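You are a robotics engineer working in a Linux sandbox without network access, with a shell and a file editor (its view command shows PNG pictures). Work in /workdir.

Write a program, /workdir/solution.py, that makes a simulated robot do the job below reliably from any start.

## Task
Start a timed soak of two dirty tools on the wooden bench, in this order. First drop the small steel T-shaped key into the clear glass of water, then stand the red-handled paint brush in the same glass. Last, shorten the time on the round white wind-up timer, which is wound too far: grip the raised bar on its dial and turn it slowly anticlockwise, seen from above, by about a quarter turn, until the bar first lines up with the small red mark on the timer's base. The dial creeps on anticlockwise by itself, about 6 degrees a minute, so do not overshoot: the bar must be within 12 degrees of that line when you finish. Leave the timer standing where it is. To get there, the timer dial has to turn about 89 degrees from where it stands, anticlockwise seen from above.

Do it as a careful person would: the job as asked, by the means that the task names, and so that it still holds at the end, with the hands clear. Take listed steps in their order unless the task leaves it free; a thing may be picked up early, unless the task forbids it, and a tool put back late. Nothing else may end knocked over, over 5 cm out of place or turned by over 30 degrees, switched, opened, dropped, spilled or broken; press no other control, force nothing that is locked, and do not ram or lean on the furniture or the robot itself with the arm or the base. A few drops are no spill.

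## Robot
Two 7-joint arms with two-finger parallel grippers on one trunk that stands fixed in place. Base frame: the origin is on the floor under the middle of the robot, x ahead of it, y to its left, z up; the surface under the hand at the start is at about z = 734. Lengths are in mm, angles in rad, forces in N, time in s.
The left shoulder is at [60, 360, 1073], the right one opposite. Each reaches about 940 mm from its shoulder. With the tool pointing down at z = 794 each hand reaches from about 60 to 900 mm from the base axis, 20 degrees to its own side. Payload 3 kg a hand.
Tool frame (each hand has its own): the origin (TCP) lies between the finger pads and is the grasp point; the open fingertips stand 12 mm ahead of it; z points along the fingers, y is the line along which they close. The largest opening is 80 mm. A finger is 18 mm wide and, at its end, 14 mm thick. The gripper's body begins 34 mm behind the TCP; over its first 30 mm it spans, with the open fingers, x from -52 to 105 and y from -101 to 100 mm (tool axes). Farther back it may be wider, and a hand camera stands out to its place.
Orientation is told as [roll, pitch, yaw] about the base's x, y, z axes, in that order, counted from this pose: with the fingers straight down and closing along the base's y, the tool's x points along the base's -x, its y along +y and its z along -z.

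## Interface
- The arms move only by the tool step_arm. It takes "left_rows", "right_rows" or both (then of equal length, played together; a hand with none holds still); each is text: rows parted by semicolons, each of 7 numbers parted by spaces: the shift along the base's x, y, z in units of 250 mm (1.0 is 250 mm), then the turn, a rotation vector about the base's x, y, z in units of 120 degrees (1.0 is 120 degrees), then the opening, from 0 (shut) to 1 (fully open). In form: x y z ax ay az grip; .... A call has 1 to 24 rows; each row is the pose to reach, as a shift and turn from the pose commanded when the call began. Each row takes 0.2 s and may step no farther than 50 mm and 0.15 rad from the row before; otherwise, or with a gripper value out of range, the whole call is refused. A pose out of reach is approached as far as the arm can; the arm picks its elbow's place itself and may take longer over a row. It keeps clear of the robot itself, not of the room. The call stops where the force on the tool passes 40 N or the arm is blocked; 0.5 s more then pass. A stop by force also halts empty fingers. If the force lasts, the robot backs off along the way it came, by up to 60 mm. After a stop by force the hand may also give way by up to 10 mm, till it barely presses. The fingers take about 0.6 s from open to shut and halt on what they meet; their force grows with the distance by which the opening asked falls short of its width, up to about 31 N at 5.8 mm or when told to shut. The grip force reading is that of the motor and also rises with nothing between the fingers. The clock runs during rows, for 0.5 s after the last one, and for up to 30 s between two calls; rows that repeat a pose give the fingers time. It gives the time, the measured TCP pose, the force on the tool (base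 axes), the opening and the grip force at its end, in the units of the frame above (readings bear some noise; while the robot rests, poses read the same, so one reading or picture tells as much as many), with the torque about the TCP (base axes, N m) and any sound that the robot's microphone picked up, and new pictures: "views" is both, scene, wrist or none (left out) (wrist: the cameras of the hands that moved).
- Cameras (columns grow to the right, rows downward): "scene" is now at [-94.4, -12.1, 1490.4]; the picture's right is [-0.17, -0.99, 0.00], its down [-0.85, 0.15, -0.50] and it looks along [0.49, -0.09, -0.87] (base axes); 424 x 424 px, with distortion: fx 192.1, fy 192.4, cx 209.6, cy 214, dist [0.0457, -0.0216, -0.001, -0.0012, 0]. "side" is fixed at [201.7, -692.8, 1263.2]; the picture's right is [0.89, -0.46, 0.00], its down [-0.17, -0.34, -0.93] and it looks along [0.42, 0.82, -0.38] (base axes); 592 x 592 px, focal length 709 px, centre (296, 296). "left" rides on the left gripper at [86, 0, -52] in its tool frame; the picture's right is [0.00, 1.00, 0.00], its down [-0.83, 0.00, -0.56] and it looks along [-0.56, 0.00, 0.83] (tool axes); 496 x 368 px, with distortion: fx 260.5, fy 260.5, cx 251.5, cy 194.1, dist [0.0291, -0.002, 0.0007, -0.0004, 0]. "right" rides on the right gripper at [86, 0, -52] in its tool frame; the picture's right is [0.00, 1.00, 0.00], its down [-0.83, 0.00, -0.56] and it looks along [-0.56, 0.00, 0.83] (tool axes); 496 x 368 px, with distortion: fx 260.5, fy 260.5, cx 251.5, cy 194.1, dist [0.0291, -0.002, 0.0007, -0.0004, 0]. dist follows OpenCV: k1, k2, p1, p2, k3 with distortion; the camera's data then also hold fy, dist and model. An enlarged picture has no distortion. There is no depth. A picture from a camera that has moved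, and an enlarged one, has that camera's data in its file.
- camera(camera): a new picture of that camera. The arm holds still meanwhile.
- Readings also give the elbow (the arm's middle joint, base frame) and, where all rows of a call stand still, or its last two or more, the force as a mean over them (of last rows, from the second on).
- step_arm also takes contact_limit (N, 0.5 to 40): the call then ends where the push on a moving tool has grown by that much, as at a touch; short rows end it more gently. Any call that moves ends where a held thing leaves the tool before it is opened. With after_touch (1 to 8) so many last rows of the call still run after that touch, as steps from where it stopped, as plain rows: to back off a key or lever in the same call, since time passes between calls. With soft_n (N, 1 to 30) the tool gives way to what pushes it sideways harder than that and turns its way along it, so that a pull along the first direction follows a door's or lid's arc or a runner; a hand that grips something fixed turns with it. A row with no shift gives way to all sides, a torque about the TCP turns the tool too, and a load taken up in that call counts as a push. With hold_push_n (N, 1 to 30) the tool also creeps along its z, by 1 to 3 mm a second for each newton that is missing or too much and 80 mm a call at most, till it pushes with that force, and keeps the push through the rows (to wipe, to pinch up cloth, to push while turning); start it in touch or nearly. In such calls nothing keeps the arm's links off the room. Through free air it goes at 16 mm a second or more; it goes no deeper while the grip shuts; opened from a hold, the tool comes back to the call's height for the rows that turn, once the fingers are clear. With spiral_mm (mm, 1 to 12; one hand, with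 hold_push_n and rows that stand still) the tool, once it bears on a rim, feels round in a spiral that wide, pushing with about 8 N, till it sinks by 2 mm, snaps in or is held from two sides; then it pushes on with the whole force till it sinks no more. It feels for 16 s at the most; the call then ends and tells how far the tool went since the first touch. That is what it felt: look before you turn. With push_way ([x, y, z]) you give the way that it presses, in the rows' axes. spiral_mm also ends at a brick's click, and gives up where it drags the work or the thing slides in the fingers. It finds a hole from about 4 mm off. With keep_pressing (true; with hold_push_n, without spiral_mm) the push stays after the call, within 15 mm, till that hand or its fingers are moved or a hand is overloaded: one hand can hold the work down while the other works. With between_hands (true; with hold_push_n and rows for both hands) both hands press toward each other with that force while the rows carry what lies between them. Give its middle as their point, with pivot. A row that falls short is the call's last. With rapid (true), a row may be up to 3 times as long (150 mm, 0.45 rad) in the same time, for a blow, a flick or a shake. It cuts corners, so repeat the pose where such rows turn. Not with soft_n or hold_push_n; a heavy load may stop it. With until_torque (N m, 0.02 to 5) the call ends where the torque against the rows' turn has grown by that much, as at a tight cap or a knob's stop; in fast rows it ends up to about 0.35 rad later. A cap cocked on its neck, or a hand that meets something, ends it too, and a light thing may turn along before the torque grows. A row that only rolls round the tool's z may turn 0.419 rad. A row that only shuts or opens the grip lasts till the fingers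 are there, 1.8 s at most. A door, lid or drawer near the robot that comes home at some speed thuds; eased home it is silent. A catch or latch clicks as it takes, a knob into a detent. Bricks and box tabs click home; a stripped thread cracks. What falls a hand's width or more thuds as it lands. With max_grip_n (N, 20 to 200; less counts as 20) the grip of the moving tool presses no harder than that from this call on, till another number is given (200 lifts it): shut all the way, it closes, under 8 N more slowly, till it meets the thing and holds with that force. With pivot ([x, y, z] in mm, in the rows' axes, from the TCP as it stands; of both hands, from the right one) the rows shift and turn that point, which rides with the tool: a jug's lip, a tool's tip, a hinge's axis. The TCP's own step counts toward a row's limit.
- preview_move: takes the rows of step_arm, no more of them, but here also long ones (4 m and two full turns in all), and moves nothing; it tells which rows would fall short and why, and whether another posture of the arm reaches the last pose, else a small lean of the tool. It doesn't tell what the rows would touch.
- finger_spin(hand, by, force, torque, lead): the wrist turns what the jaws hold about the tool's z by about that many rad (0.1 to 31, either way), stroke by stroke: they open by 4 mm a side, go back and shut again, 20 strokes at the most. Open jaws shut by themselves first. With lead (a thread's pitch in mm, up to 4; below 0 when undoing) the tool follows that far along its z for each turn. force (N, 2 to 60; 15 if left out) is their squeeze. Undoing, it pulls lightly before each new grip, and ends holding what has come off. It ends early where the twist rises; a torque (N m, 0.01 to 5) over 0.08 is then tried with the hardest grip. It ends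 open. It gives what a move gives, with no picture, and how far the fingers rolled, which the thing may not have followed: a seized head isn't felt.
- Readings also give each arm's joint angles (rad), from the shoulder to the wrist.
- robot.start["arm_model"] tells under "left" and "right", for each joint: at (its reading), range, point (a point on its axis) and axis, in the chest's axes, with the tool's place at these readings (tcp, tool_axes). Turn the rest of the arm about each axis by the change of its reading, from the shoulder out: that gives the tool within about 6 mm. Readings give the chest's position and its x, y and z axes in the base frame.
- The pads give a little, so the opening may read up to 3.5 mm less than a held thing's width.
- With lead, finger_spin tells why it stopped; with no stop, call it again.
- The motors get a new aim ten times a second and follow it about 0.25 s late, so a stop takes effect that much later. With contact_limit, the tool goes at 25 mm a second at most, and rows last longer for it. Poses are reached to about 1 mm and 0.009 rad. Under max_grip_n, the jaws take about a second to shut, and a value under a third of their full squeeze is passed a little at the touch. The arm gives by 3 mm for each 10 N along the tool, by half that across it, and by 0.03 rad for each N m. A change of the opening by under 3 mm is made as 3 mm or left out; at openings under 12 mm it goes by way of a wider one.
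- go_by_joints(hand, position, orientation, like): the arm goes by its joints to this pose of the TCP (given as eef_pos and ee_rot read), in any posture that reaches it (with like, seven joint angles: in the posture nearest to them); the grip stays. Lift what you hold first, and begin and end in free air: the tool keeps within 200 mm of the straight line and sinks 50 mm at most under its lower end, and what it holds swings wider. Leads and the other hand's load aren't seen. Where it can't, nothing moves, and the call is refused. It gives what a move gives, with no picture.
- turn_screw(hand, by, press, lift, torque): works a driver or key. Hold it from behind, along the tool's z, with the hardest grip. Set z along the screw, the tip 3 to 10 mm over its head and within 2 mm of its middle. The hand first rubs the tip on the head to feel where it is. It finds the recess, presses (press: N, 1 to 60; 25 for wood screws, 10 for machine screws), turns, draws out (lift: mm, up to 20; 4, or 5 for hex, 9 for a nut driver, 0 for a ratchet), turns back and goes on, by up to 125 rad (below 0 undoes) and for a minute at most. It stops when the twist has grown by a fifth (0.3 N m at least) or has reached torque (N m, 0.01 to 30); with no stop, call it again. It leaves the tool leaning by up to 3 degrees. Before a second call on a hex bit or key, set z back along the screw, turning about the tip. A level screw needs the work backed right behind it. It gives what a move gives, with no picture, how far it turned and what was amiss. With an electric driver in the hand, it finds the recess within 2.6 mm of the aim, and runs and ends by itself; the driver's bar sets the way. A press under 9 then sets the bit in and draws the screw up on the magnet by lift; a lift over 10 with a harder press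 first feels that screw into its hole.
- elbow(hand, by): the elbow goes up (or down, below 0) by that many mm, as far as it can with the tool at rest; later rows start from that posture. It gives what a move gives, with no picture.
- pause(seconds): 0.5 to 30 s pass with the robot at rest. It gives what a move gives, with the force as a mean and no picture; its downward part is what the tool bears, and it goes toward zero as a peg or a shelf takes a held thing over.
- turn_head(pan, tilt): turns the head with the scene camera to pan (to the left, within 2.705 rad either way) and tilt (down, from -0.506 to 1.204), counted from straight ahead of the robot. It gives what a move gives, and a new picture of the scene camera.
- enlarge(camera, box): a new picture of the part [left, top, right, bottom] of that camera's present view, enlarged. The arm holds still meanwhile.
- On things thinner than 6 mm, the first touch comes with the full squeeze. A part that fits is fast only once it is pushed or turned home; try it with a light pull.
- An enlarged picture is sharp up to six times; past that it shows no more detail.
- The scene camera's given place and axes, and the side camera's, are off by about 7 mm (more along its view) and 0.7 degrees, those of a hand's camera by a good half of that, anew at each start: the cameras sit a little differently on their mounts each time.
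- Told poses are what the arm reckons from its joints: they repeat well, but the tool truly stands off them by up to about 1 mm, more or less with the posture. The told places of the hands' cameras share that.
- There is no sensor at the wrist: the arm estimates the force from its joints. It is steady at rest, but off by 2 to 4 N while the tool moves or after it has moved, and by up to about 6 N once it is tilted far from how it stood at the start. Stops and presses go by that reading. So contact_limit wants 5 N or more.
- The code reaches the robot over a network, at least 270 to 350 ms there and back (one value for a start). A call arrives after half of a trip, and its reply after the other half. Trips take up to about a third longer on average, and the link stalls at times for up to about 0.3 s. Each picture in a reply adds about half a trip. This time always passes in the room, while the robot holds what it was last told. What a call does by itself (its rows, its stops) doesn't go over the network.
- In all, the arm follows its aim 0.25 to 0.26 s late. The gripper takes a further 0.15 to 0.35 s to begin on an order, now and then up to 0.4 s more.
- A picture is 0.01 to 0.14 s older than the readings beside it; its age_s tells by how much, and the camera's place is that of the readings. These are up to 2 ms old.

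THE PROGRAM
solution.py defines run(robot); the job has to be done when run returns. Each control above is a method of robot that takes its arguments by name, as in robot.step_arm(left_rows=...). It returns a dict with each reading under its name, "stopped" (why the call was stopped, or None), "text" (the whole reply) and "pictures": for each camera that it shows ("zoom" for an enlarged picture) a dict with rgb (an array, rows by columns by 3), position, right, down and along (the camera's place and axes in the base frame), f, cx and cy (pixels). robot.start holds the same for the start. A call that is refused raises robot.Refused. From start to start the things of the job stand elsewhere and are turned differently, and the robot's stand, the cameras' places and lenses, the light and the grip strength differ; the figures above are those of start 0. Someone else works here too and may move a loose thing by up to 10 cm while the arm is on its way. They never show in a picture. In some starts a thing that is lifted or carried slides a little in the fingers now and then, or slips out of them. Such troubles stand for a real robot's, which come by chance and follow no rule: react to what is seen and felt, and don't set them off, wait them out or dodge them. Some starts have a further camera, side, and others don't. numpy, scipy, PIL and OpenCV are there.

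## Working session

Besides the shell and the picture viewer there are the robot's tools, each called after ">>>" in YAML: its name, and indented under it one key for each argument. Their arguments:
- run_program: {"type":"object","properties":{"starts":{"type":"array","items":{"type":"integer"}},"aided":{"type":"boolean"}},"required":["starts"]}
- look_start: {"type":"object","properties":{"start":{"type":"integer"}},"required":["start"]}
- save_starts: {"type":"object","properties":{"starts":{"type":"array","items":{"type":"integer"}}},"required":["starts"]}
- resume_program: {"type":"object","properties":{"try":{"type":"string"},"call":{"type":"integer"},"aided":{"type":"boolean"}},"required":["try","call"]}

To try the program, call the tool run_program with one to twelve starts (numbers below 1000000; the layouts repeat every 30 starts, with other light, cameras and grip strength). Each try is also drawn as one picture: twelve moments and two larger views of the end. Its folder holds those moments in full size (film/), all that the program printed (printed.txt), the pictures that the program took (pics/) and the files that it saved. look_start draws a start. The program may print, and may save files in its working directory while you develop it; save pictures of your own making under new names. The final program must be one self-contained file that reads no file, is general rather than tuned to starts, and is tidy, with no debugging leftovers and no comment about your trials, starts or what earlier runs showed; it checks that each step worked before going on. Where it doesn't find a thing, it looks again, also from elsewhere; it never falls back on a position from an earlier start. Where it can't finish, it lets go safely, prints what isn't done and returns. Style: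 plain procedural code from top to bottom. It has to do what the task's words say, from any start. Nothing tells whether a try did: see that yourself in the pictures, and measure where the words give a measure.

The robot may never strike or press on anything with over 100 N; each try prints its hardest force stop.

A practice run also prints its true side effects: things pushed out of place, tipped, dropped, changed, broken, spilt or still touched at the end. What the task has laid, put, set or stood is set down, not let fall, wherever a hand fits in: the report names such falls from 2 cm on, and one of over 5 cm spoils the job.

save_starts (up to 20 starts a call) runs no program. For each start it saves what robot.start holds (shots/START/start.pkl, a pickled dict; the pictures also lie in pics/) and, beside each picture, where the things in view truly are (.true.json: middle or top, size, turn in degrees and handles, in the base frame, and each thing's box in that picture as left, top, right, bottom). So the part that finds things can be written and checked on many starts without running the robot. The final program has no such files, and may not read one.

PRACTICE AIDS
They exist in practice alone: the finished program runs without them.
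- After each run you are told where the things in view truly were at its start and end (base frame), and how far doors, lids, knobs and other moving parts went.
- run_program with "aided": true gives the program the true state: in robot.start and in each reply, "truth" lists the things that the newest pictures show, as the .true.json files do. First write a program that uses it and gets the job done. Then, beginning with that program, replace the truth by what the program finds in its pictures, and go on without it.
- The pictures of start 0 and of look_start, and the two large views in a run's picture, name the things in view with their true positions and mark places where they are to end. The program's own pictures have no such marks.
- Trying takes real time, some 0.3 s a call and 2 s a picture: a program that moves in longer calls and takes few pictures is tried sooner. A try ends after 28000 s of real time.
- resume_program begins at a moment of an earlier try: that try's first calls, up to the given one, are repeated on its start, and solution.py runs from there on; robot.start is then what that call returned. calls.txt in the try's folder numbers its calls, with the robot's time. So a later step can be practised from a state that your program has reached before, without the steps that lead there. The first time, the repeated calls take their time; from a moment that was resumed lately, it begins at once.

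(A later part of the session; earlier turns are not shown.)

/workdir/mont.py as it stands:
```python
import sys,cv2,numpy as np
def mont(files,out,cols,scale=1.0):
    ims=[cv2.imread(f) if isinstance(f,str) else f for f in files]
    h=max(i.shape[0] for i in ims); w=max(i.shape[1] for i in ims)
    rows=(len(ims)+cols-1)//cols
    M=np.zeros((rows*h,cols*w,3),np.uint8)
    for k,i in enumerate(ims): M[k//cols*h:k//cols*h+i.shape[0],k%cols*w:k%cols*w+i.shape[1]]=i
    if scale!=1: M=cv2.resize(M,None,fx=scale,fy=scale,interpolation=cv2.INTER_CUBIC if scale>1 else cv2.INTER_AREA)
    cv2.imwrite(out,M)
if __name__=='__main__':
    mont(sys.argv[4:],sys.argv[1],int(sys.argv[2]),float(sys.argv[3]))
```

>>> run_program:
  starts: [0,1,2,18]
  aided: true

```text
start 0: the program ran to its end; ended at 44 s after 27 calls; force stops 0; side effects: none; picture: runs/005_start0/film.png
truly, at the start (base frame, mm): small steel t key middle [636.0, -59.0, 738.0], turned 86.0 degrees; glass tumbler middle [545.0, -58.0, 780.0], turned -90.0 degrees; medium red paint brush middle [591.0, 66.0, 741.0], turned 31.0 degrees; timer dial middle [667.0, -163.0, 763.0], turned to 268.8 degrees (shut 0.0, open 330.0); black webbing strap middle [566.0, 212.0, 743.0], its own corners [[564.0, 84.0, 735.0], [556.0, 244.0, 747.0], [537.0, 268.0, 741.0], [534.0, 91.0, 735.0]], 88% lying open; pale grey light switch middle [577.0, 248.0, 740.0], turned -73.0 degrees; big led bulb middle [670.0, 65.0, 766.0], turned -76.0 degrees; brown capacitor middle [640.0, -265.0, 757.0], turned -64.0 degrees; brown capacitor middle [649.0, -260.0, 757.0], turned -63.0 degrees; blue bottle opener middle [696.0, 207.0, 736.0], turned -150.0 degrees; red perfume bottle middle [721.0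, 279.0, 749.0], turned 35.0 degrees; keyboard power slider middle [626.0, -245.0, 751.0], slid to 0.0 (shut 0.0, open 5.0); green aaa battery middle [661.0, -250.0, 747.0], turned -63.0 degrees; grey aaa battery middle [641.0, -211.0, 747.0], turned -63.0 degrees; black keyboard middle [646.0, -321.0, 745.0], turned -63.0 degrees; round wind-up timer middle [667.0, -163.0, 747.0], turned -63.0 degrees
truly, at the end (base frame, mm): small steel t key middle [636.0, -59.0, 738.0], turned 86.0 degrees; glass tumbler middle [545.0, -58.0, 780.0], turned -90.0 degrees; medium red paint brush middle [591.0, 66.0, 741.0], turned 31.0 degrees; timer dial middle [667.0, -163.0, 763.0], turned to 264.5 degrees (shut 0.0, open 330.0); black aerial middle [520.0, 400.0, 740.0], turned -90.0 degrees; junction box lid middle [532.0, -509.0, 758.0], turned -134.0 degrees; black and red screwdriver middle [611.0, -432.0, 749.0], turned -53.0 degrees; white junction box middle [529.0, -505.0, 745.0], turned -134.0 degrees; pale grey light switch middle [577.0, 248.0, 740.0], turned -73.0 degrees; black webbing strap middle [566.0, 212.0, 743.0], its own corners [[564.0, 84.0, 735.0], [556.0, 244.0, 747.0], [537.0, 268.0, 741.0], [534.0, 91.0, 735.0]], 88% lying open; white card insert middle [580.0, 560.0, 763.0], turned -167.0 degrees; brown capacitor middle [640.0, -265.0, 757.0], turned -64.0 degrees; black keyboard middle [646.0, -321.0, 745.0], turned -63.0 degrees; keyboard power slider middle [626.0, -245.0, 751.0], slid to 0.0 (shut 0.0, open 5.0); brown capacitor middle [649.0, -260.0, 757.0], turned -63.0 degrees; round yellow sticker middle [696.0, 420.0, 762.0], its own corners [[685.0, 431.0, 762.0], [685.0, 409.0, 762.0], [711.0, 409.0, 762.0], [711.0, 431.0, 762.0]],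 100% lying open
truly, parts that move: timer dial turns from 0 (shut) to 330 (open) degrees: 268.8 at the start, 264.5 to 268.8 on the way, 264.5 at the end; keyboard power slider slides from 0 (shut) to 5 (open) mm: 0 at the start, 0 to 0 on the way, 0 at the end; keyboard battery spring slides from 0 (shut) to 6 (open) mm: 2.6 at the start, 2.6 to 2.6 on the way, 2.6 at the end
go left t 2.6 [ 450.  380. 1050.] err [ 0.4 -0.4 -0.1] 0.0 F [1.7, 0.5, 0.6] q [0.052, -0.459, -0.099, 2.594, -0.052, 1.007, -0.009] None
go right t 4.8 [605.8 -56.8 950. ] err [ 0.  -0.3 -0.8] 0.006 F [1.6, 1.1, 0.5] q [0.314, 0.401, 0.161, 1.841, 0.164, 0.981, 1.157] None
go right t 7.7 [582.7 -85.8 950. ] err [0.  0.6 0.5] 0.01 F [1.4, 1.4, 0.0] q [0.272, 0.239, 0.22, 2.119, -0.115, 0.7, 0.389] None
go right t 10.3 [ 612. -104.  950.] err [ 0.3 -0.2  0.6] 0.006 F [0.6, 1.1, 0.1] q [0.201, 0.405, 0.288, 1.824, -0.234, 1.093, -0.445] None
go right t 13.1 [ 643.9 -114.3  950. ] err [-0.7  0.2 -0.8] 0.008 F [2.3, 0.8, 0.2] q [0.044, 0.412, 0.41, 1.871, -0.319, 0.904, -1.388] None
go right t 15.9 [636.8 -79.7 950. ] err [0.2 0.1 0.6] 0.006 F [3.5, 0.0, -1.1] q [0.047, 0.354, 0.442, 2.04, -0.728, 0.579, -1.944] None
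go right t 18.8 [644.7 -60.3 950. ] err [0.6 0.3 0.5] 0.009 F [2.4, 0.2, 0.2] q [-0.3, 0.515, 0.808, 1.958, -0.471, 0.613, -3.178] None
go right t 22.3 [ 450. -380. 1050.] err [-0.4 -0.3 -0.3] 0.004 F [2.2, 2.7, -0.3] q [-0.777, -0.59, 0.681, 2.58, 0.41, 1.079, -3.0] None
go left t 25.1 [569.8   4.8 950. ] err [-0.5 -0.5 -0.1] 0.009 F [1.9, -1.2, 1.2] q [0.351, 0.387, 0.232, 1.873, 0.141, 0.944, 1.274] None
go left t 28.1 [546.7  33.8 950. ] err [0.  0.3 0.4] 0.007 F [0.8, 0.2, 0.5] q [0.311, 0.236, 0.29, 2.128, -0.15, 0.712, 0.52] None
go left t 31.4 [576.  52. 950.] err [-0.7  0.8 -0.2] 0.004 F [1.2, -0.1, 2.1] q [0.23, 0.391, 0.361, 1.859, -0.241, 1.084, -0.335] None
go left t 34.3 [607.9  62.3 950. ] err [ 0.4 -1.  -0.2] 0.011 F [1.0, -1.6, 1.0] q [0.084, 0.405, 0.475, 1.892, -0.346, 0.922, -1.276] None
go left t 37.4 [600.8  27.7 950. ] err [ 0.3  0.7 -0.1] 0.006 F [0.5, 0.1, 0.5] q [0.098, 0.353, 0.503, 2.046, -0.764, 0.628, -1.819] None
go left t 40.2 [608.7   8.3 950. ] err [-0.9 -0.   0.5] 0.003 F [0.8, -0.9, 0.8] q [-0.236, 0.506, 0.838, 1.988, -0.531, 0.604, -3.026] None
go left t 43.6 [ 450.  380. 1050.] err [-0.3  0.1 -0.1] 0.006 F [1.0, 0.7, 0.7] q [-0.771, -0.585, 0.674, 2.576, 0.407, 1.082, -3.0] None

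start 1: the program ran to its end; ended at 42 s after 27 calls; force stops 0; side effects: none; picture: runs/005_start1/film.png
truly, at the start (base frame, mm): small steel t key middle [602.0, -79.0, 738.0], turned -5.0 degrees; glass tumbler middle [595.0, -8.0, 780.0], turned -90.0 degrees; medium red paint brush middle [641.0, 116.0, 741.0], turned 31.0 degrees; timer dial middle [717.0, -113.0, 763.0], turned to 268.9 degrees (shut 0.0, open 330.0); black and red screwdriver middle [661.0, -382.0, 749.0], turned -53.0 degrees; black webbing strap middle [617.0, 261.0, 743.0], its own corners [[614.0, 134.0, 735.0], [606.0, 294.0, 747.0], [587.0, 318.0, 741.0], [584.0, 141.0, 735.0]], 88% lying open; brown capacitor middle [690.0, -215.0, 757.0], turned -64.0 degrees; keyboard power slider middle [676.0, -195.0, 751.0], slid to 0.0 (shut 0.0, open 5.0); junction box lid middle [582.0, -459.0, 758.0], turned -134.0 degrees; brown capacitor middle [699.0, -211.0, 757.0], turned -63.0 degrees; pale grey light switch middle [627.0, 298.0, 740.0], turned -73.0 degrees; black keyboard middle [696.0, -271.0, 745.0], turned -63.0 degrees; white junction box middle [579.0, -455.0, 745.0], turned -134.0 degrees; green aaa battery middle [711.0, -200.0, 747.0], turned -63.0 degrees; grey aaa battery middle [691.0, -161.0, 747.0], turned -63.0 degrees; black aerial middle [570.0, 450.0, 740.0], turned -90.0 degrees
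truly, at the end (base frame, mm): small steel t key middle [602.0, -79.0, 738.0], turned -5.0 degrees; glass tumbler middle [595.0, -8.0, 780.0], turned -90.0 degrees; medium red paint brush middle [641.0, 116.0, 741.0], turned 31.0 degrees; timer dial middle [717.0, -113.0, 763.0], turned to 264.7 degrees (shut 0.0, open 330.0); junction box lid middle [582.0, -459.0, 758.0], turned -134.0 degrees; black aerial middle [570.0, 450.0, 740.0], turned -90.0 degrees; white junction box middle [579.0, -455.0, 745.0], turned -134.0 degrees; black and red screwdriver middle [661.0, -382.0, 749.0], turned -53.0 degrees; pale grey light switch middle [627.0, 298.0, 740.0], turned -73.0 degrees; black webbing strap middle [617.0, 261.0, 743.0], its own corners [[614.0, 134.0, 735.0], [606.0, 294.0, 747.0], [587.0, 318.0, 741.0], [584.0, 141.0, 735.0]], 88% lying open; blue plastic clip middle [599.0, -598.0, 744.0], turned -90.0 degrees; black keyboard middle [696.0, -271.0, 745.0], turned -63.0 degrees; brown capacitor middle [690.0, -215.0, 757.0], turned -64.0 degrees; white card insert middle [630.0, 610.0, 763.0], turned -167.0 degrees; keyboard power slider middle [676.0, -195.0, 751.0], slid to 0.0 (shut 0.0, open 5.0); brown capacitor middle [699.0, -211.0, 757.0], turned -63.0 degrees
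truly, parts that move: timer dial turns from 0 (shut) to 330 (open) degrees: 268.9 at the start, 264.7 to 268.9 on the way, 264.7 at the end; keyboard power slider slides from 0 (shut) to 5 (open) mm: 0 at the start, 0 to 0 on the way, 0 at the end; keyboard battery spring slides from 0 (shut) to 6 (open) mm: 2.6 at the start, 2.6 to 2.6 on the way, 2.6 at the end
go left t 1.5 [ 450.  380. 1050.] err [-0.5  0.1 -0.8] 0.003 F [0.4, -2.1, 1.5] q [0.003, -0.461, -0.054, 2.599, -0.024, 1.004, -0.033] None
go right t 3.9 [655.8  -6.8 950. ] err [-0.8  0.5  0.8] 0.005 F [0.0, 0.9, 1.8] q [0.344, 0.606, 0.185, 1.517, 0.103, 1.093, 1.234] None
go right t 6.7 [632.7 -35.8 950. ] err [ 0.3 -0.3 -0.1] 0.009 F [-0.1, 1.1, -0.3] q [0.29, 0.431, 0.253, 1.836, -0.185, 0.812, 0.456] None
go right t 9.3 [662. -54. 950.] err [ 0.6  0.1 -1. ] 0.008 F [1.0, -1.1, 1.0] q [0.227, 0.628, 0.344, 1.487, -0.304, 1.23, -0.391] None
go right t 12.2 [693.9 -64.3 950. ] err [-0.4  0.1  0.6] 0.005 F [-0.1, -0.7, -0.3] q [0.073, 0.642, 0.485, 1.531, -0.424, 1.073, -1.325] None
go right t 15.0 [686.8 -29.7 950. ] err [-0.4  0.1 -0.2] 0.004 F [0.8, -0.2, -0.5] q [0.056, 0.564, 0.525, 1.754, -0.803, 0.724, -1.922] None
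go right t 17.8 [694.7 -10.3 950. ] err [-0.2  0.   0.3] 0.005 F [-0.2, 0.6, 0.8] q [-0.223, 0.763, 0.867, 1.653, -0.675, 0.778, -3.063] None
go right t 21.2 [ 450. -380. 1050.] err [ 0.2  0.5 -0.5] 0.002 F [0.4, -0.9, 1.1] q [-0.878, -0.637, 0.77, 2.573, 0.483, 1.108, -3.063] None
go left t 24.2 [619.8  54.8 950. ] err [ 0.3 -0.3 -0.4] 0.002 F [-0.3, -1.5, 1.8] q [0.264, 0.443, 0.213, 1.782, 0.127, 0.998, 1.171] None
go left t 27.0 [596.7  83.8 950. ] err [-0.1  0.3  1. ] 0.007 F [1.8, -0.4, 2.2] q [0.213, 0.279, 0.274, 2.066, -0.154, 0.724, 0.407] None
go left t 29.6 [626. 102. 950.] err [ 0.  -0.3  0. ] 0.007 F [-0.1, -1.5, 1.7] q [0.15, 0.452, 0.347, 1.766, -0.278, 1.115, -0.426] None
go left t 32.5 [657.9 112.3 950. ] err [ 0.2  0.2 -0.4] 0.006 F [1.4, -2.1, -0.2] q [-0.012, 0.473, 0.475, 1.792, -0.363, 0.958, -1.37] None
go left t 35.3 [650.8  77.7 950. ] err [ 0.3 -0.2  0.3] 0.006 F [0.4, -1.0, 1.2] q [-0.021, 0.403, 0.513, 1.99, -0.768, 0.599, -1.941] None
go left t 38.1 [658.7  58.3 950. ] err [0.1 0.6 0. ] 0.007 F [-1.3, 1.1, -1.2] q [-0.335, 0.585, 0.857, 1.901, -0.565, 0.656, -3.128] None
go left t 41.6 [ 450.  380. 1050.] err [-0.7 -0.8  0.2] 0.006 F [0.2, -0.6, 1.3] q [-0.871, -0.642, 0.766, 2.576, 0.485, 1.107, -3.06] None

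start 2: the program ran to its end; ended at 48 s after 27 calls; force stops 0; side effects: none; picture: runs/005_start2/film.png
truly, at the start (base frame, mm): small steel t key middle [766.0, -27.0, 738.0], turned -154.0 degrees; glass tumbler middle [645.0, -8.0, 780.0], turned -90.0 degrees; medium red paint brush middle [691.0, 116.0, 741.0], turned 31.0 degrees; timer dial middle [767.0, -113.0, 763.0], turned to 268.9 degrees (shut 0.0, open 330.0); black webbing strap middle [667.0, 261.0, 743.0], its own corners [[664.0, 134.0, 735.0], [656.0, 294.0, 747.0], [637.0, 318.0, 741.0], [634.0, 141.0, 735.0]], 88% lying open; pale grey light switch middle [677.0, 298.0, 740.0], turned -73.0 degrees; black power adapter middle [701.0, 61.0, 749.0], turned 176.0 degrees; big led bulb middle [770.0, 115.0, 766.0], turned -76.0 degrees; keyboard power slider middle [726.0, -195.0, 751.0], slid to 0.0 (shut 0.0, open 5.0); black and red screwdriver middle [711.0, -382.0, 749.0], turned -53.0 degrees; blue bottle opener middle [796.0, 257.0, 736.0], turned -150.0 degrees; brown capacitor middle [740.0, -215.0, 757.0], turned -64.0 degrees; brown capacitor middle [749.0, -211.0, 757.0], turned -63.0 degrees; grey aaa battery middle [741.0, -161.0, 747.0], turned -63.0 degrees; black aerial middle [620.0, 450.0, 740.0], turned -90.0 degrees; red perfume bottle middle [821.0, 329.0, 749.0], turned 35.0 degrees
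truly, at the end (base frame, mm): small steel t key middle [766.0, -27.0, 738.0], turned -154.0 degrees; glass tumbler middle [645.0, -8.0, 780.0], turned -90.0 degrees; medium red paint brush middle [691.0, 116.0, 741.0], turned 31.0 degrees; timer dial middle [767.0, -113.0, 763.0], turned to 264.0 degrees (shut 0.0, open 330.0); junction box lid middle [632.0, -459.0, 758.0], turned -134.0 degrees; black aerial middle [620.0, 450.0, 740.0], turned -90.0 degrees; white junction box middle [629.0, -455.0, 745.0], turned -134.0 degrees; black and red screwdriver middle [711.0, -382.0, 749.0], turned -53.0 degrees; black webbing strap middle [667.0, 261.0, 743.0], its own corners [[664.0, 134.0, 735.0], [656.0, 294.0, 747.0], [637.0, 318.0, 741.0], [634.0, 141.0, 735.0]], 88% lying open; pale grey light switch middle [677.0, 298.0, 740.0], turned -73.0 degrees; blue plastic clip middle [649.0, -598.0, 744.0], turned -90.0 degrees; white card insert middle [680.0, 610.0, 763.0], turned -167.0 degrees; black keyboard middle [746.0, -271.0, 745.0], turned -63.0 degrees; brown capacitor middle [740.0, -215.0, 757.0], turned -64.0 degrees; keyboard power slider middle [726.0, -195.0, 751.0], slid to 0.0 (shut 0.0, open 5.0)
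truly, parts that move: timer dial turns from 0 (shut) to 330 (open) degrees: 268.9 at the start, 264 to 268.9 on the way, 264 at the end; keyboard power slider slides from 0 (shut) to 5 (open) mm: 0 at the start, 0 to 0 on the way, 0 at the end; keyboard battery spring slides from 0 (shut) to 6 (open) mm: 2.6 at the start, 2.6 to 2.6 on the way, 2.6 at the end
go left t 2.5 [ 450.  380. 1050.] err [ 1.3 -0.7  0.2] 0.002 F [-0.5, 0.9, 0.3] q [0.063, -0.457, -0.106, 2.59, -0.056, 1.007, -0.005] None
go right t 5.1 [705.8  -6.8 950. ] err [-0.3  0.3  0.1] 0.004 F [-0.8, -0.2, 0.1] q [0.347, 0.773, 0.159, 1.23, 0.094, 1.216, 1.215] None
go right t 8.2 [682.7 -35.8 950. ] err [-0.4 -0.2 -0.2] 0.005 F [-2.0, -0.7, 0.0] q [0.291, 0.559, 0.229, 1.628, -0.185, 0.892, 0.415] None
go right t 11.1 [712. -54. 950.] err [ 0.4 -0.6  0.2] 0.008 F [-1.2, -1.3, -0.3] q [0.251, 0.785, 0.318, 1.215, -0.318, 1.33, -0.447] None
go right t 14.3 [743.9 -64.3 950. ] err [ 0.1  0.2 -0.2] 0.005 F [-0.9, -2.2, 0.3] q [0.119, 0.798, 0.456, 1.264, -0.447, 1.169, -1.377] None
go right t 17.5 [736.8 -29.7 950. ] err [-0.2  0.4  0. ] 0.004 F [-0.3, 0.5, 0.7] q [0.08, 0.691, 0.508, 1.548, -0.791, 0.787, -2.011] None
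go right t 20.6 [744.7 -10.3 950. ] err [0.5 0.6 0.9] 0.006 F [-0.7, 0.1, -0.4] q [-0.143, 0.888, 0.834, 1.414, -0.689, 0.878, -3.128] None
go right t 24.4 [ 450. -380. 1050.] err [-0.6 -0.4 -0.6] 0.003 F [-0.7, 0.3, 0.5] q [-0.887, -0.644, 0.777, 2.573, 0.49, 1.114, -3.075] None
go left t 27.9 [669.8  54.8 950. ] err [-0.4  1.9  0.6] 0.006 F [0.6, -0.7, -0.9] q [0.318, 0.569, 0.12, 1.566, 0.148, 1.093, 1.138] None
go left t 31.8 [646.7  83.8 950. ] err [-0.1 -0.7 -0.9] 0.004 F [-0.6, -1.2, -1.3] q [0.271, 0.403, 0.19, 1.874, -0.134, 0.794, 0.358] None
go left t 34.8 [676. 102. 950.] err [-0.1 -0.1  0.4] 0.007 F [0.3, -2.0, -0.1] q [0.195, 0.579, 0.279, 1.555, -0.267, 1.18, -0.483] None
go left t 37.9 [707.9 112.3 950. ] err [ 0.1 -0.3 -0.1] 0.005 F [-0.3, -1.5, -1.4] q [0.042, 0.606, 0.422, 1.574, -0.377, 1.033, -1.417] None
go left t 41.0 [700.8  77.7 950. ] err [0.1 0.4 0.1] 0.008 F [1.1, 1.3, -0.7] q [0.019, 0.518, 0.466, 1.81, -0.759, 0.656, -2.004] None
go left t 44.2 [708.7  58.3 950. ] err [-0.3 -1.2  0.2] 0.006 F [1.1, 0.7, -1.5] q [-0.271, 0.71, 0.819, 1.695, -0.581, 0.745, -3.182] None
go left t 47.9 [ 450.  380. 1050.] err [-1.   1.  -0.2] 0.003 F [-1.6, -0.5, -0.7] q [-0.82, -0.609, 0.719, 2.576, 0.436, 1.091, -3.025] None

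start 18: the program ran to its end; ended at 45 s after 27 calls; force stops 0; side effects: none; picture: runs/005_start18/film.png
truly, at the start (base frame, mm): small steel t key middle [822.0, -1.0, 738.0], turned -19.0 degrees; glass tumbler middle [645.0, -8.0, 780.0], turned -90.0 degrees; medium red paint brush middle [691.0, 116.0, 741.0], turned 31.0 degrees; timer dial middle [767.0, -113.0, 763.0], turned to 268.8 degrees (shut 0.0, open 330.0); black webbing strap middle [667.0, 261.0, 743.0], its own corners [[664.0, 134.0, 735.0], [656.0, 294.0, 747.0], [637.0, 318.0, 741.0], [634.0, 141.0, 735.0]], 88% lying open; brown capacitor middle [740.0, -215.0, 757.0], turned -64.0 degrees; black and red screwdriver middle [711.0, -382.0, 749.0], turned -53.0 degrees; keyboard power slider middle [726.0, -195.0, 751.0], slid to 0.0 (shut 0.0, open 5.0); pale grey light switch middle [677.0, 298.0, 740.0], turned -73.0 degrees; brown capacitor middle [749.0, -211.0, 757.0], turned -63.0 degrees; black keyboard middle [746.0, -271.0, 745.0], turned -63.0 degrees; green aaa battery middle [761.0, -200.0, 747.0], turned -63.0 degrees; grey aaa battery middle [741.0, -161.0, 747.0], turned -63.0 degrees; junction box lid middle [632.0, -459.0, 758.0], turned -134.0 degrees; big led bulb middle [770.0, 115.0, 766.0], turned -76.0 degrees; black power adapter middle [701.0, 61.0, 749.0], turned 176.0 degrees
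truly, at the end (base frame, mm): small steel t key middle [822.0, -1.0, 738.0], turned -19.0 degrees; glass tumbler middle [645.0, -8.0, 780.0], turned -90.0 degrees; medium red paint brush middle [691.0, 116.0, 741.0], turned 31.0 degrees; timer dial middle [767.0, -113.0, 763.0], turned to 264.4 degrees (shut 0.0, open 330.0); junction box lid middle [632.0, -459.0, 758.0], turned -134.0 degrees; black aerial middle [620.0, 450.0, 740.0], turned -90.0 degrees; white junction box middle [629.0, -455.0, 745.0], turned -134.0 degrees; black and red screwdriver middle [711.0, -382.0, 749.0], turned -53.0 degrees; black webbing strap middle [667.0, 261.0, 743.0], its own corners [[664.0, 134.0, 735.0], [656.0, 294.0, 747.0], [637.0, 318.0, 741.0], [634.0, 141.0, 735.0]], 88% lying open; pale grey light switch middle [677.0, 298.0, 740.0], turned -73.0 degrees; blue plastic clip middle [649.0, -598.0, 744.0], turned -90.0 degrees; white card insert middle [680.0, 610.0, 763.0], turned -167.0 degrees; black keyboard middle [746.0, -271.0, 745.0], turned -63.0 degrees; brown capacitor middle [740.0, -215.0, 757.0], turned -64.0 degrees; keyboard power slider middle [726.0, -195.0, 751.0], slid to 0.0 (shut 0.0, open 5.0)
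truly, parts that move: timer dial turns from 0 (shut) to 330 (open) degrees: 268.8 at the start, 264.4 to 268.8 on the way, 264.4 at the end; keyboard power slider slides from 0 (shut) to 5 (open) mm: 0 at the start, 0 to 0 on the way, 0 at the end; keyboard battery spring slides from 0 (shut) to 6 (open) mm: 2.6 at the start, 2.6 to 2.6 on the way, 2.6 at the end
go left t 1.9 [ 450.  380. 1050.] err [-0.3  0.4 -0.6] 0.002 F [0.4, -0.5, -1.1] q [-0.017, -0.459, -0.033, 2.597, -0.016, 1.004, -0.04] None
go right t 4.1 [705.8  -6.8 950. ] err [0.1 0.3 0.5] 0.004 F [-2.2, -1.3, -0.5] q [0.368, 0.77, 0.129, 1.23, 0.112, 1.216, 1.21] None
go right t 7.1 [682.7 -35.8 950. ] err [ 0.2 -0.3 -0.3] 0.01 F [-0.4, -0.6, 0.9] q [0.316, 0.559, 0.201, 1.621, -0.168, 0.897, 0.398] None
go right t 10.1 [712. -54. 950.] err [-0.3 -0.1 -0.3] 0.01 F [-2.0, -0.5, -0.3] q [0.267, 0.784, 0.293, 1.211, -0.297, 1.332, -0.454] None
go right t 13.2 [743.9 -64.3 950. ] err [-0.3  0.4  0.4] 0.01 F [-0.4, -0.4, 0.4] q [0.129, 0.787, 0.435, 1.274, -0.426, 1.155, -1.384] None
go right t 16.2 [736.8 -29.7 950. ] err [ 0.3 -0.3  0. ] 0.007 F [0.0, 0.1, -0.7] q [0.101, 0.686, 0.482, 1.545, -0.777, 0.789, -2.018] None
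go right t 19.2 [744.7 -10.3 950. ] err [ 0.1 -0.2 -0.8] 0.007 F [0.3, -0.4, 1.3] q [-0.124, 0.873, 0.798, 1.415, -0.641, 0.864, -3.154] None
go right t 22.9 [ 450. -380. 1050.] err [-0.1  0.2 -0.1] 0.004 F [0.1, 1.4, 0.5] q [-0.857, -0.63, 0.754, 2.573, 0.466, 1.105, -3.046] None
go left t 25.9 [669.8  54.8 950. ] err [-0.4 -0.1 -0.1] 0.006 F [-0.2, -0.7, -0.7] q [0.262, 0.576, 0.194, 1.566, 0.098, 1.084, 1.164] None
go left t 29.0 [646.7  83.8 950. ] err [0.1 0.2 0.9] 0.006 F [1.1, -1.0, -0.2] q [0.199, 0.407, 0.265, 1.871, -0.173, 0.806, 0.379] None
go left t 31.8 [676. 102. 950.] err [ 0.4  0.4 -0.2] 0.005 F [-1.2, -0.4, -0.2] q [0.143, 0.592, 0.347, 1.548, -0.312, 1.19, -0.463] None
go left t 34.9 [707.9 112.3 950. ] err [-0.2  0.  -0.8] 0.004 F [-1.5, -0.7, -2.2] q [-0.007, 0.62, 0.485, 1.573, -0.424, 1.045, -1.388] None
go left t 38.0 [700.8  77.7 950. ] err [-0.6 -0.1  0.4] 0.005 F [0.8, -1.0, -2.2] q [-0.04, 0.536, 0.538, 1.803, -0.791, 0.681, -1.991] None
go left t 41.0 [708.7  58.3 950. ] err [0.4 0.1 0.4] 0.005 F [-0.5, 0.5, -1.8] q [-0.319, 0.745, 0.883, 1.691, -0.66, 0.766, -3.142] None
go left t 44.6 [ 450.  380. 1050.] err [-0.3  0.  -1. ] 0.006 F [2.2, -1.8, -1.8] q [-0.901, -0.654, 0.789, 2.574, 0.506, 1.115, -3.079] None
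```

```bash
cd /workdir; python3 - <<'E'
import pickle
from mont import mont
L=pickle.load(open('runs/005_start1/log.pkl','rb'))
mont([c['rgb'][...,::-1] for c in L[2:]],'view/a.png',3)
E
```

```text
(no output)
```

View /workdir/view/a.png

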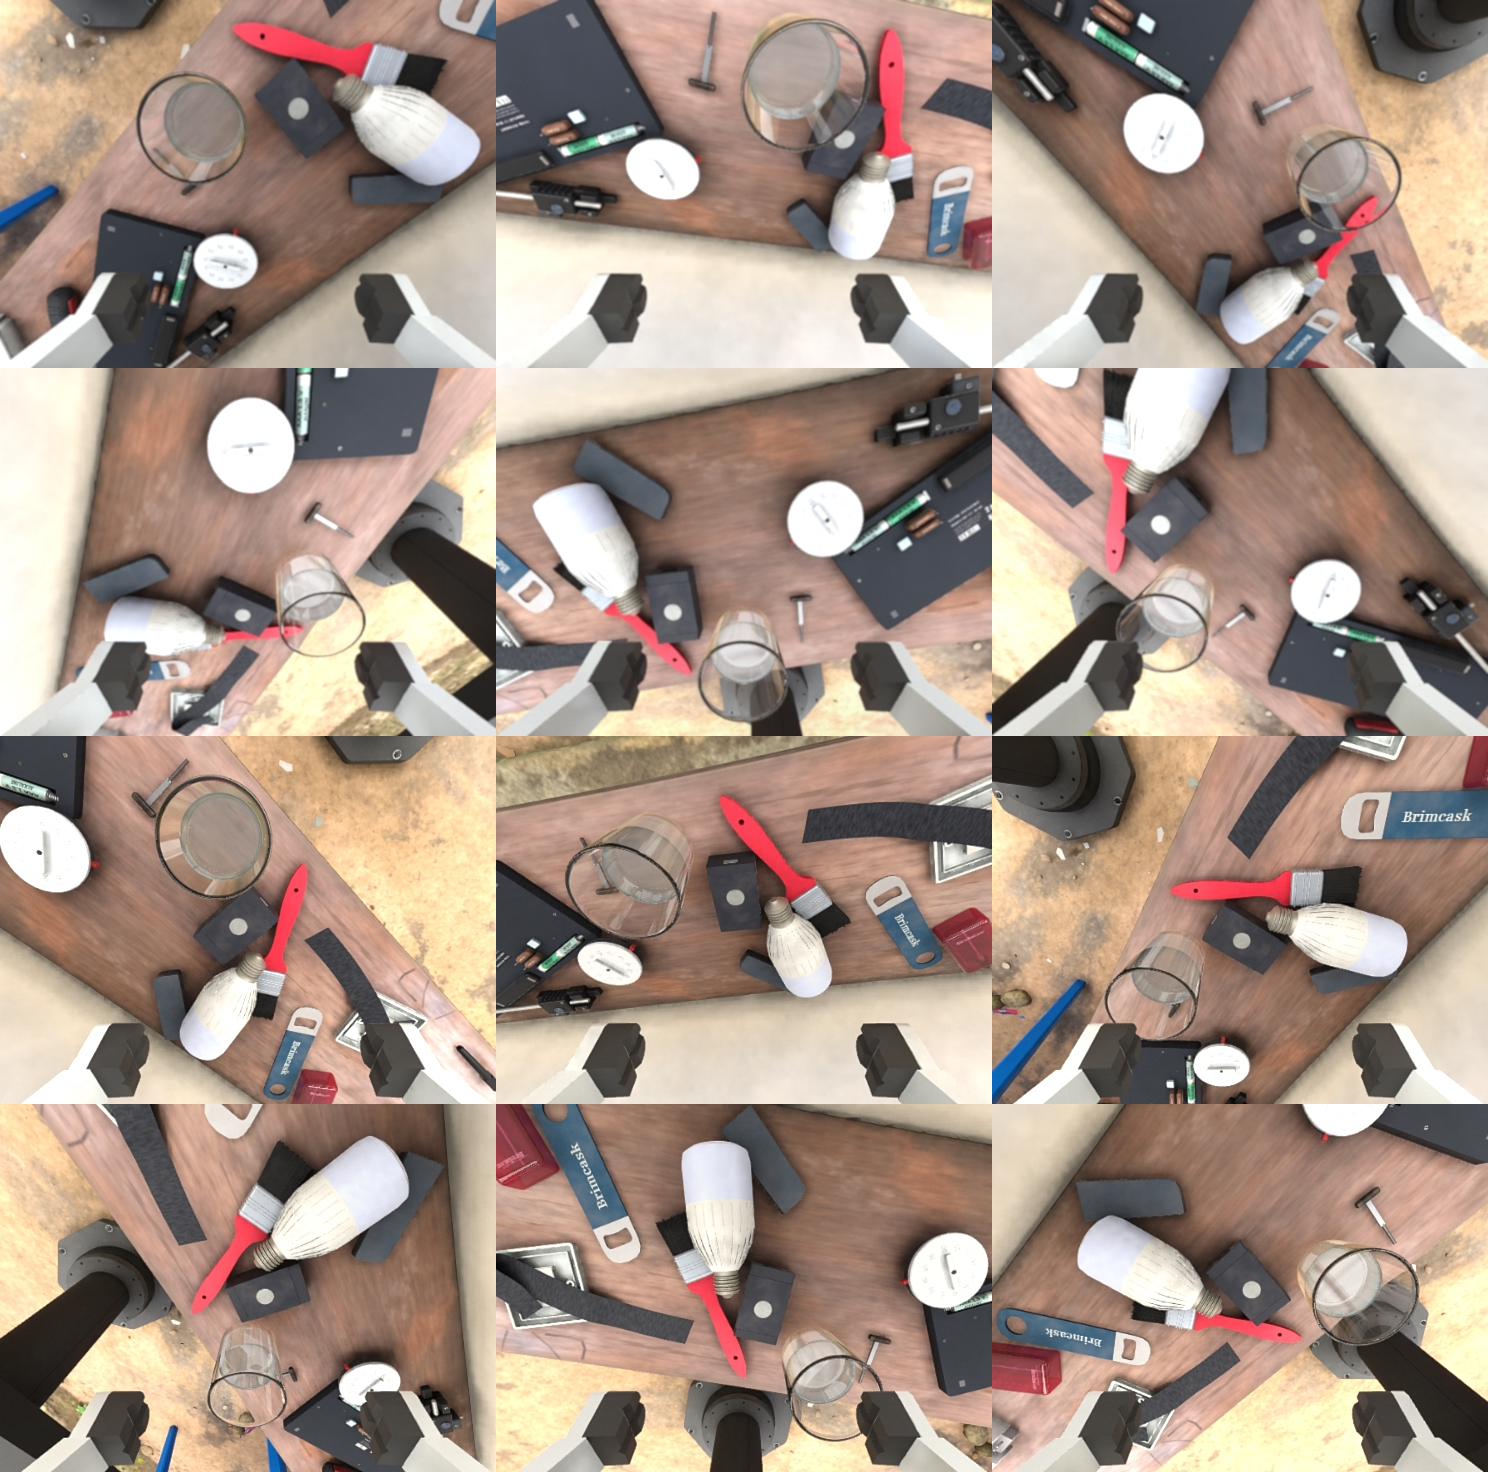

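```bash
cd /workdir; cat > p1.py <<'E'
import numpy as np, cv2, pickle, sys, time
from scipy.spatial.transform import Rotation as Rot
from scipy.optimize import least_squares
from scipy import ndimage as ndi
from mont import mont
def mkview(c):
    v=dict(c); v['R0']=np.stack([c['right'],c['down'],c['along']],1); u,_,w=np.linalg.svd(v['R0']); v['R0']=u@w
    v['p0']=np.array(c['position'],float); v['R']=v['R0']; v['p']=v['p0']; v['fy']=c.get('fy',c['f'])
    v['dist']=np.array(c['dist'],float) if c.get('dist') is not None else np.zeros(5)
    return v
def project(v,P):
    d=(np.asarray(P,np.float32)-v['p'].astype(np.float32))@v['R'].astype(np.float32)
    z=np.maximum(d[...,2],1); x=np.clip(d[...,0]/z,-2,2); y=np.clip(d[...,1]/z,-2,2)
    k1,k2,p1,p2,k3=[float(a) for a in v['dist']]; r2=x*x+y*y; g=1+r2*(k1+k2*r2)
    return v['f']*(x*g+2*p1*x*y+p2*(r2+2*x*x))+v['cx'], v['fy']*(y*g+p1*(r2+2*y*y)+2*p2*x*y)+v['cy']
def rays(v,uv):
    K=np.array([[v['f'],0,v['cx']],[0,v['fy'],v['cy']],[0,0,1]])
    n=cv2.undistortPoints(np.asarray(uv,float).reshape(-1,1,2),K,v['dist']).reshape(-1,2)
    return np.c_[n,np.ones(len(n))]
def valid_mask(v):
    h,w=v['rgb'].shape[:2]; y,x=np.mgrid[:h,:w]
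    a=(x-v['cx'])/v['f']; b=(y-v['cy'])/v['fy']
    m=~((b>0.24)&(np.abs(a)>0.27)&(b>0.24+0.6*(np.abs(a)-0.66)))
    m[:2]=m[-2:]=False; m[:,:2]=m[:,-2:]=False
    return m.astype(np.uint8)
def grid(x0,x1,y0,y1,s,z):
    X,Y=np.meshgrid(np.arange(x0,x1,s),np.arange(y0,y1,s),indexing='ij'); return np.stack([X,Y,np.full_like(X,z,dtype=float)],-1).astype(np.float32)
def sample(v,im,P,interp=cv2.INTER_LINEAR):
    u,w=project(v,P); return cv2.remap(im,u,w,interp)
def calibrate(V,z=745):
    sift=cv2.SIFT_create(nfeatures=700,contrastThreshold=0.012,edgeThreshold=7,enable_precise_upscale=True)
    F=[]
    for v in V:
        G=grid(400,950,-420,420,1.0,z)
        g=sample(v,cv2.cvtColor(v['rgb'],cv2.COLOR_RGB2GRAY),G,cv2.INTER_CUBIC); m=sample(v,valid_mask(v),G,cv2.INTER_NEAREST)
        g=(255*(g/255.)**0.7).astype(np.uint8)
        kp=sift.detect(g,cv2.erode(m,np.ones((15,15))))
        kp=list({(round(k.pt[0],1),round(k.pt[1],1)):k for k in kp if k.size<12}.values())
        for k in kp: k.angle=0
        kp,de=sift.compute(g,kp)
        P=np.array([[400+k.pt[1],-420+k.pt[0],z] for k in kp])
        F.append((P,de,rays(v,np.stack(project(v,P),-1))))
    I,J,A,B=[],[],[],[]
    for i in range(len(V)):
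        for j in range(i):
            D=np.sqrt(np.maximum(0,(F[i][1]**2).sum(1)[:,None]+(F[j][1]**2).sum(1)[None]-2*F[i][1]@F[j][1].T))
            D[np.linalg.norm(F[i][0][:,None]-F[j][0][None],axis=2)>45]=1e3
            b=D.argmin(1); s=np.sort(D,1); a=np.nonzero((s[:,0]<0.7*s[:,1])&(s[:,0]<260)&(D.argmin(0)[b]==np.arange(len(b))))[0]
            I+=[i]*len(a); J+=[j]*len(a); A.append(F[i][2][a]); B.append(F[j][2][b[a]])
    I,J,A,B=np.array(I),np.array(J),np.vstack(A),np.vstack(B)
    R0=np.array([v['R0'] for v in V]); p0=np.array([v['p0'] for v in V]); cam=np.array([v['cam']=='left' for v in V],int)
    n=len(V)
    def poses(x):
        m=x[:12].reshape(2,6)[cam]; e=x[12:].reshape(n,3)
        return R0@Rot.from_rotvec(m[:,3:]/200).as_matrix(), p0+np.einsum('nij,nj->ni',R0,m[:,:3])+e
    def gaps(x):
        R,p=poses(x); a=np.einsum('nij,nj->ni',R[I],A); b=np.einsum('nij,nj->ni',R[J],B); c=np.cross(a,b); nn=np.linalg.norm(c,axis=1)
        t=np.einsum('ni,ni->n',np.cross(p[J]-p[I],b),c)/nn**2
        return np.einsum('ni,ni->n',p[J]-p[I],c)/nn, p[I]+t[:,None]*a
    x=np.zeros(12+3*n); sig=np.r_[np.tile([3,3,3,1.2,1.2,1.2],2),np.full(3*n,0.2)]
    for scale in (4,2,1,.6,.5,.5):
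        w=1/np.sqrt(1+(gaps(x)[0]/scale)**2)**2/0.8
        x=least_squares(lambda x:np.r_[gaps(x)[0]*w,x/sig],x,method='lm',max_nfev=3*(len(x)+1)).x
    R,p=poses(x)
    for v,a,b in zip(V,R,p): v['R'],v['p']=a,b
    g,P=gaps(x); ok=np.abs(g)<1
    return x,P[ok],g
if __name__=='__main__':
  for d in sys.argv[1:]:
    L=pickle.load(open(d+'/log.pkl','rb')); V=[mkview(c) for c in L]
    for name,W in (('all',V),('right',[V[1]]+V[2:8]),('left',[V[0]]+V[8:])):
        t=time.time(); x,P,g=calibrate(W)
        zz=P[:,2]; hh,e=np.histogram(zz,np.arange(715,760,.25)); hh=ndi.gaussian_filter1d(hh*1.,3)
        print(d,name,len(g),len(P),'med',np.median(np.abs(g)).round(2),x[:12].round(1),'e',np.abs(x[12:]).max().round(2),'z',e[hh.argmax()]+.125,round(time.time()-t,1))
E
python3 p1.py runs/005_start*
```

```text
runs/005_start0 all 2638 1846 med 0.45 [-0.6  1.5  0.4 -1.2 -0.2  0.1  3.3  1.6  1.5 -0.6 -0.1 -1.9] e 0.15 z 737.625 2.9
runs/005_start0 right 582 392 med 0.52 [-0.6  1.3  0.1 -1.3 -0.2 -0.2  0.   0.   0.   0.   0.   0. ] e 0.1 z 735.125 1.2
runs/005_start0 left 934 721 med 0.34 [ 0.   0.   0.   0.   0.   0.   3.6  1.2  2.1 -0.6 -0.3 -1.7] e 0.11 z 736.625 1.3
runs/005_start1 all 1939 1402 med 0.45 [ 1.4  4.   1.  -0.5 -0.5 -0.2 -1.  -1.7  4.   0.  -0.1  0.2] e 0.11 z 735.125 2.8
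runs/005_start1 right 612 467 med 0.41 [ 1.2  3.6  1.9 -0.5 -0.4 -0.1  0.   0.   0.   0.   0.   0. ] e 0.07 z 734.125 1.2
runs/005_start1 left 730 513 med 0.42 [ 0.   0.   0.   0.   0.   0.  -1.1 -1.2  3.4  0.  -0.   0.1] e 0.13 z 738.875 1.2
runs/005_start18 all 2062 1235 med 0.65 [ 2.8  6.9 -2.2  0.3  0.7 -0.5  1.6  1.1 11.6  0.3  0.3  1.6] e 0.17 z 736.625 2.8
runs/005_start18 right 466 299 med 0.53 [ 2.7  6.5 -2.   0.2  0.7 -0.2  0.   0.   0.   0.   0.   0. ] e 0.07 z 733.375 1.1
runs/005_start18 left 668 444 med 0.53 [ 0.   0.   0.   0.   0.   0.   1.6  1.4 10.4  0.3  0.3  1.5] e 0.14 z 737.375 1.2
runs/005_start2 all 2358 1588 med 0.53 [ 1.   4.4  4.  -0.8 -0.6  0.3  0.4 -2.2  1.7 -0.5  1.5 -0.3] e 0.25 z 735.375 3.0
runs/005_start2 right 619 467 med 0.4 [ 1.2  4.3  3.3 -0.9 -0.7  0.7  0.   0.   0.   0.   0.   0. ] e 0.12 z 734.375 1.2
runs/005_start2 left 852 573 med 0.54 [ 0.   0.   0.   0.   0.   0.   0.8 -2.4  2.1 -0.4  1.3  0. ] e 0.16 z 736.875 1.2
```

```bash
cd /workdir; cat > p2.py <<'E'
from p1 import *
import glob
def pads(V):
    g=np.max([cv2.GaussianBlur(v['rgb'].max(2),(0,0),.7).astype(np.float32) for v in V],0)
    return g
ims=[]
for d in sorted(glob.glob('runs/005_start*')):
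    L=pickle.load(open(d+'/log.pkl','rb')); V=[mkview(c) for c in L]
    x,P,g=calibrate(V)
    for W in ([V[1]]+V[2:8],[V[0]]+V[8:]):
        v=W[0]; p,R=v['poses'][v['cam']]
        row=[]
        for sg in (-1,1):
            pts=np.array([[a,sg*b,c] for a in(-9,9) for b in (40,48.5) for c in(-6,12)])
            u,w=project(v,p+pts@R.T); u0,w0=int(u.mean())-45,min(int(w.mean())-45,278)
            im=cv2.resize(v['rgb'][w0:w0+90,u0:u0+90,::-1],None,fx=4,fy=4,interpolation=cv2.INTER_CUBIC)
            im=(255*(im/255.)**.6).astype(np.uint8)
            for a,b in zip(u,w): cv2.circle(im,(int((a-u0+.5)*4),int((b-w0+.5)*4)),2,(0,0,255),-1)
            ims.append(im)
mont(ims,'view/a.png',4)
E
python3 p2.py
```

```text
(no output)
```

View /workdir/view/a.png

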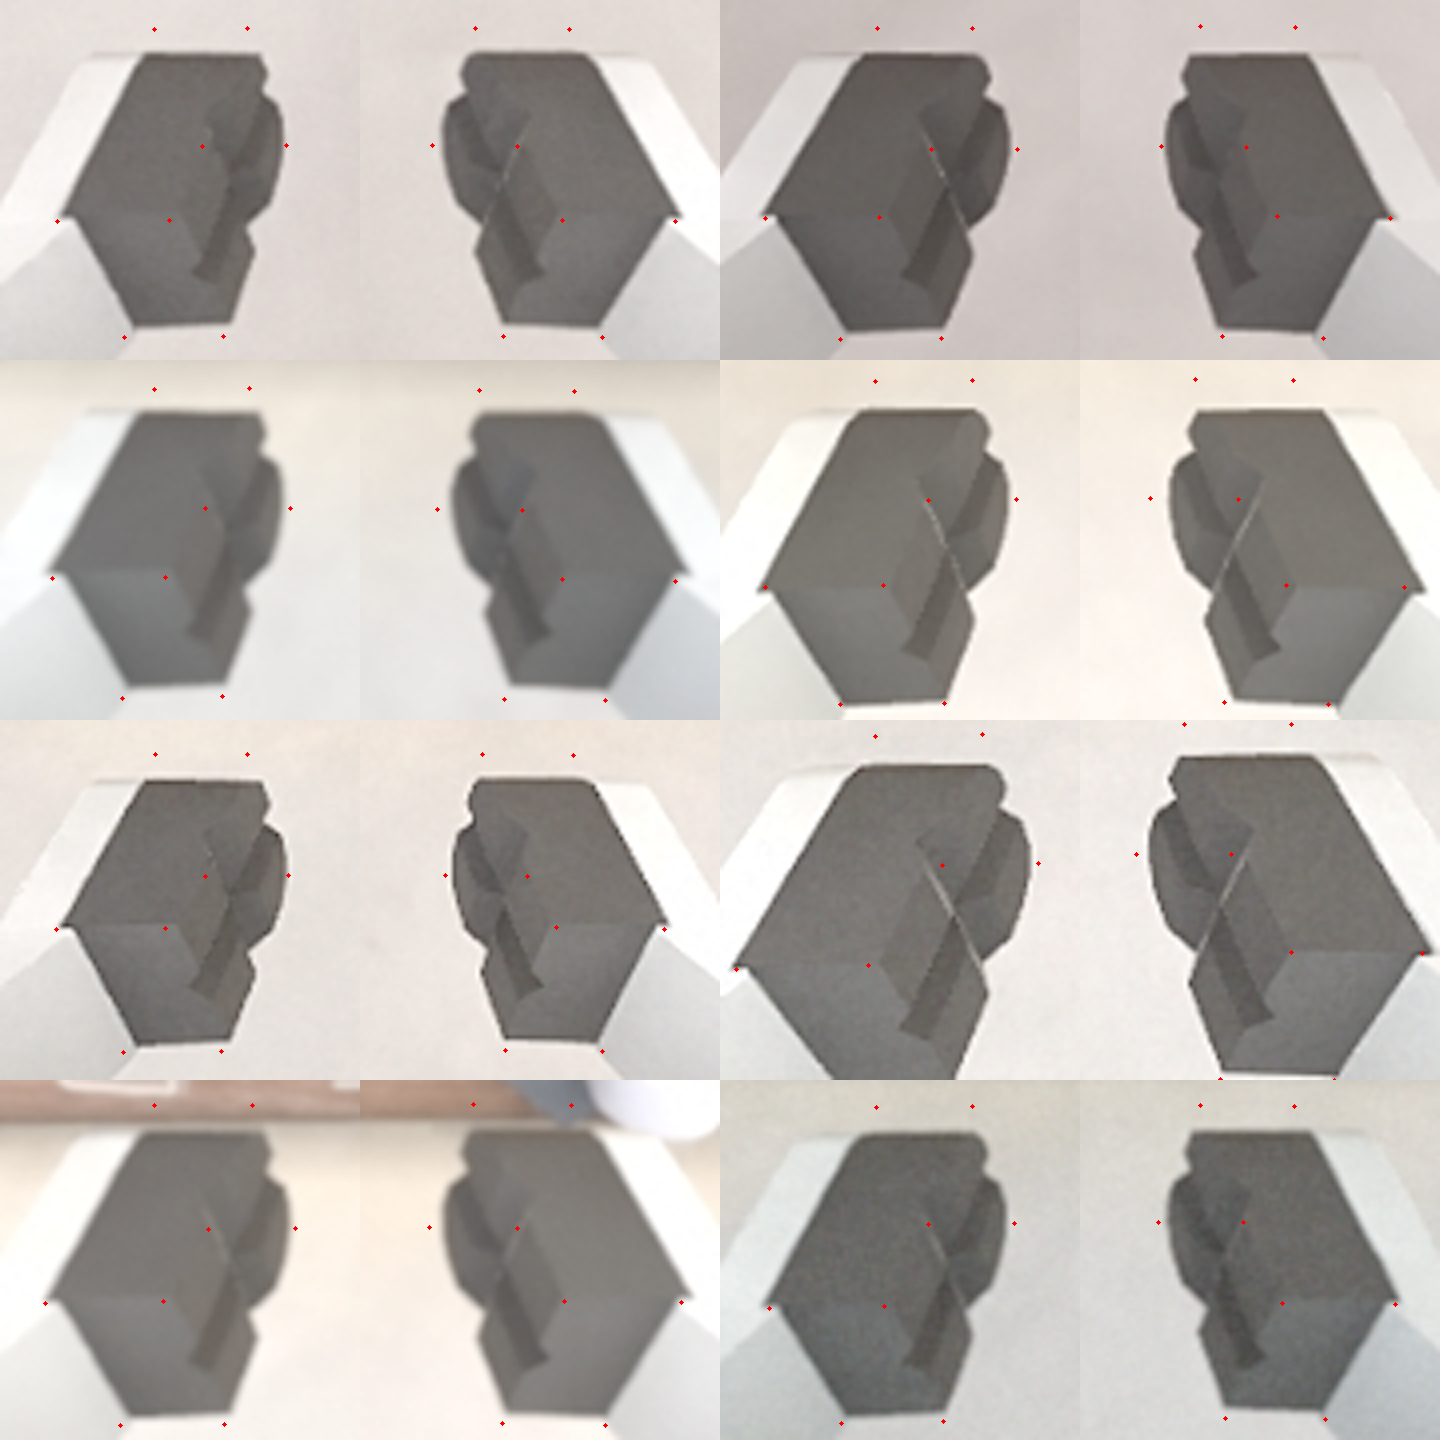

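```bash
cd /workdir; cat > p2.py <<'E'
from p1 import *
import glob
def pad_spots(V):
    g=np.max([cv2.GaussianBlur(v['rgb'].max(2).astype(np.float32),(0,0),.7) for v in V],0)
    v=V[0]; out=[]
    for sg in(-1,1):
        u,w=int(v['cx']+sg*0.47*v['f']),int(v['cy']+0.45*v['fy'])
        win=g[w-60:w+70,u-60:u+60]
        dark,light=np.percentile(win,[8,45])
        lab,n=ndi.label(ndi.binary_opening(win<(dark+light)/2,iterations=2))
        m=lab==1+np.argmax(np.bincount(lab.ravel())[1:])
        r,c=ndi.center_of_mass(m); out.append([c+u-60,r+w-60,m.sum()])
    return np.array(out)
for d in sorted(glob.glob('runs/005_start*')):
    L=pickle.load(open(d+'/log.pkl','rb')); V=[mkview(c) for c in L]
    x,P,g=calibrate(V)
    for W in ([V[1]]+V[2:8],[V[0]]+V[8:]):
        v=W[0]; p,R=v['poses'][v['cam']]
        s=pad_spots(W); r=rays(v,s[:,:2])@v['R'].T@R; c=(v['p']-p)@R
        t=(3-c[2])/r[:,2]
        print(s.round(1).tolist(),(c+t[:,None]*r).round(2).tolist())
E
python3 p2.py
```

```text
[[131.8, 311.9, 2741.0], [385.5, 312.0, 2930.0]] [[-1.13, -45.17, 3.0], [-1.16, 45.88, 3.0]]
[[112.5, 306.6, 3057.0], [369.7, 308.7, 2790.0]] [[-1.4, -45.75, 3.0], [-1.69, 45.46, 3.0]]
[[123.6, 306.8, 2881.0], [381.8, 307.3, 2952.0]] [[-1.01, -45.54, 3.0], [-0.93, 46.33, 3.0]]
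[[120.1, 322.7, 3287.0], [389.3, 322.9, 3329.0]] [[-2.36, -46.15, 3.0], [-2.56, 47.31, 3.0]]
[[123.2, 295.4, 2682.0], [369.4, 295.0, 2582.0]] [[-1.31, -45.07, 3.0], [-1.09, 45.54, 3.0]]
[[101.0, 327.5, 4053.0], [393.4, 325.5, 3971.0]] [[-1.66, -45.78, 3.0], [-2.3, 46.66, 3.0]]
[[121.1, 309.1, 3074.0], [387.0, 308.7, 3123.0]] [[-1.47, -45.55, 3.0], [-1.28, 46.34, 3.0]]
[[117.4, 319.2, 3071.0], [376.3, 318.4, 2876.0]] [[-1.64, -45.91, 3.0], [-1.54, 45.95, 3.0]]
```

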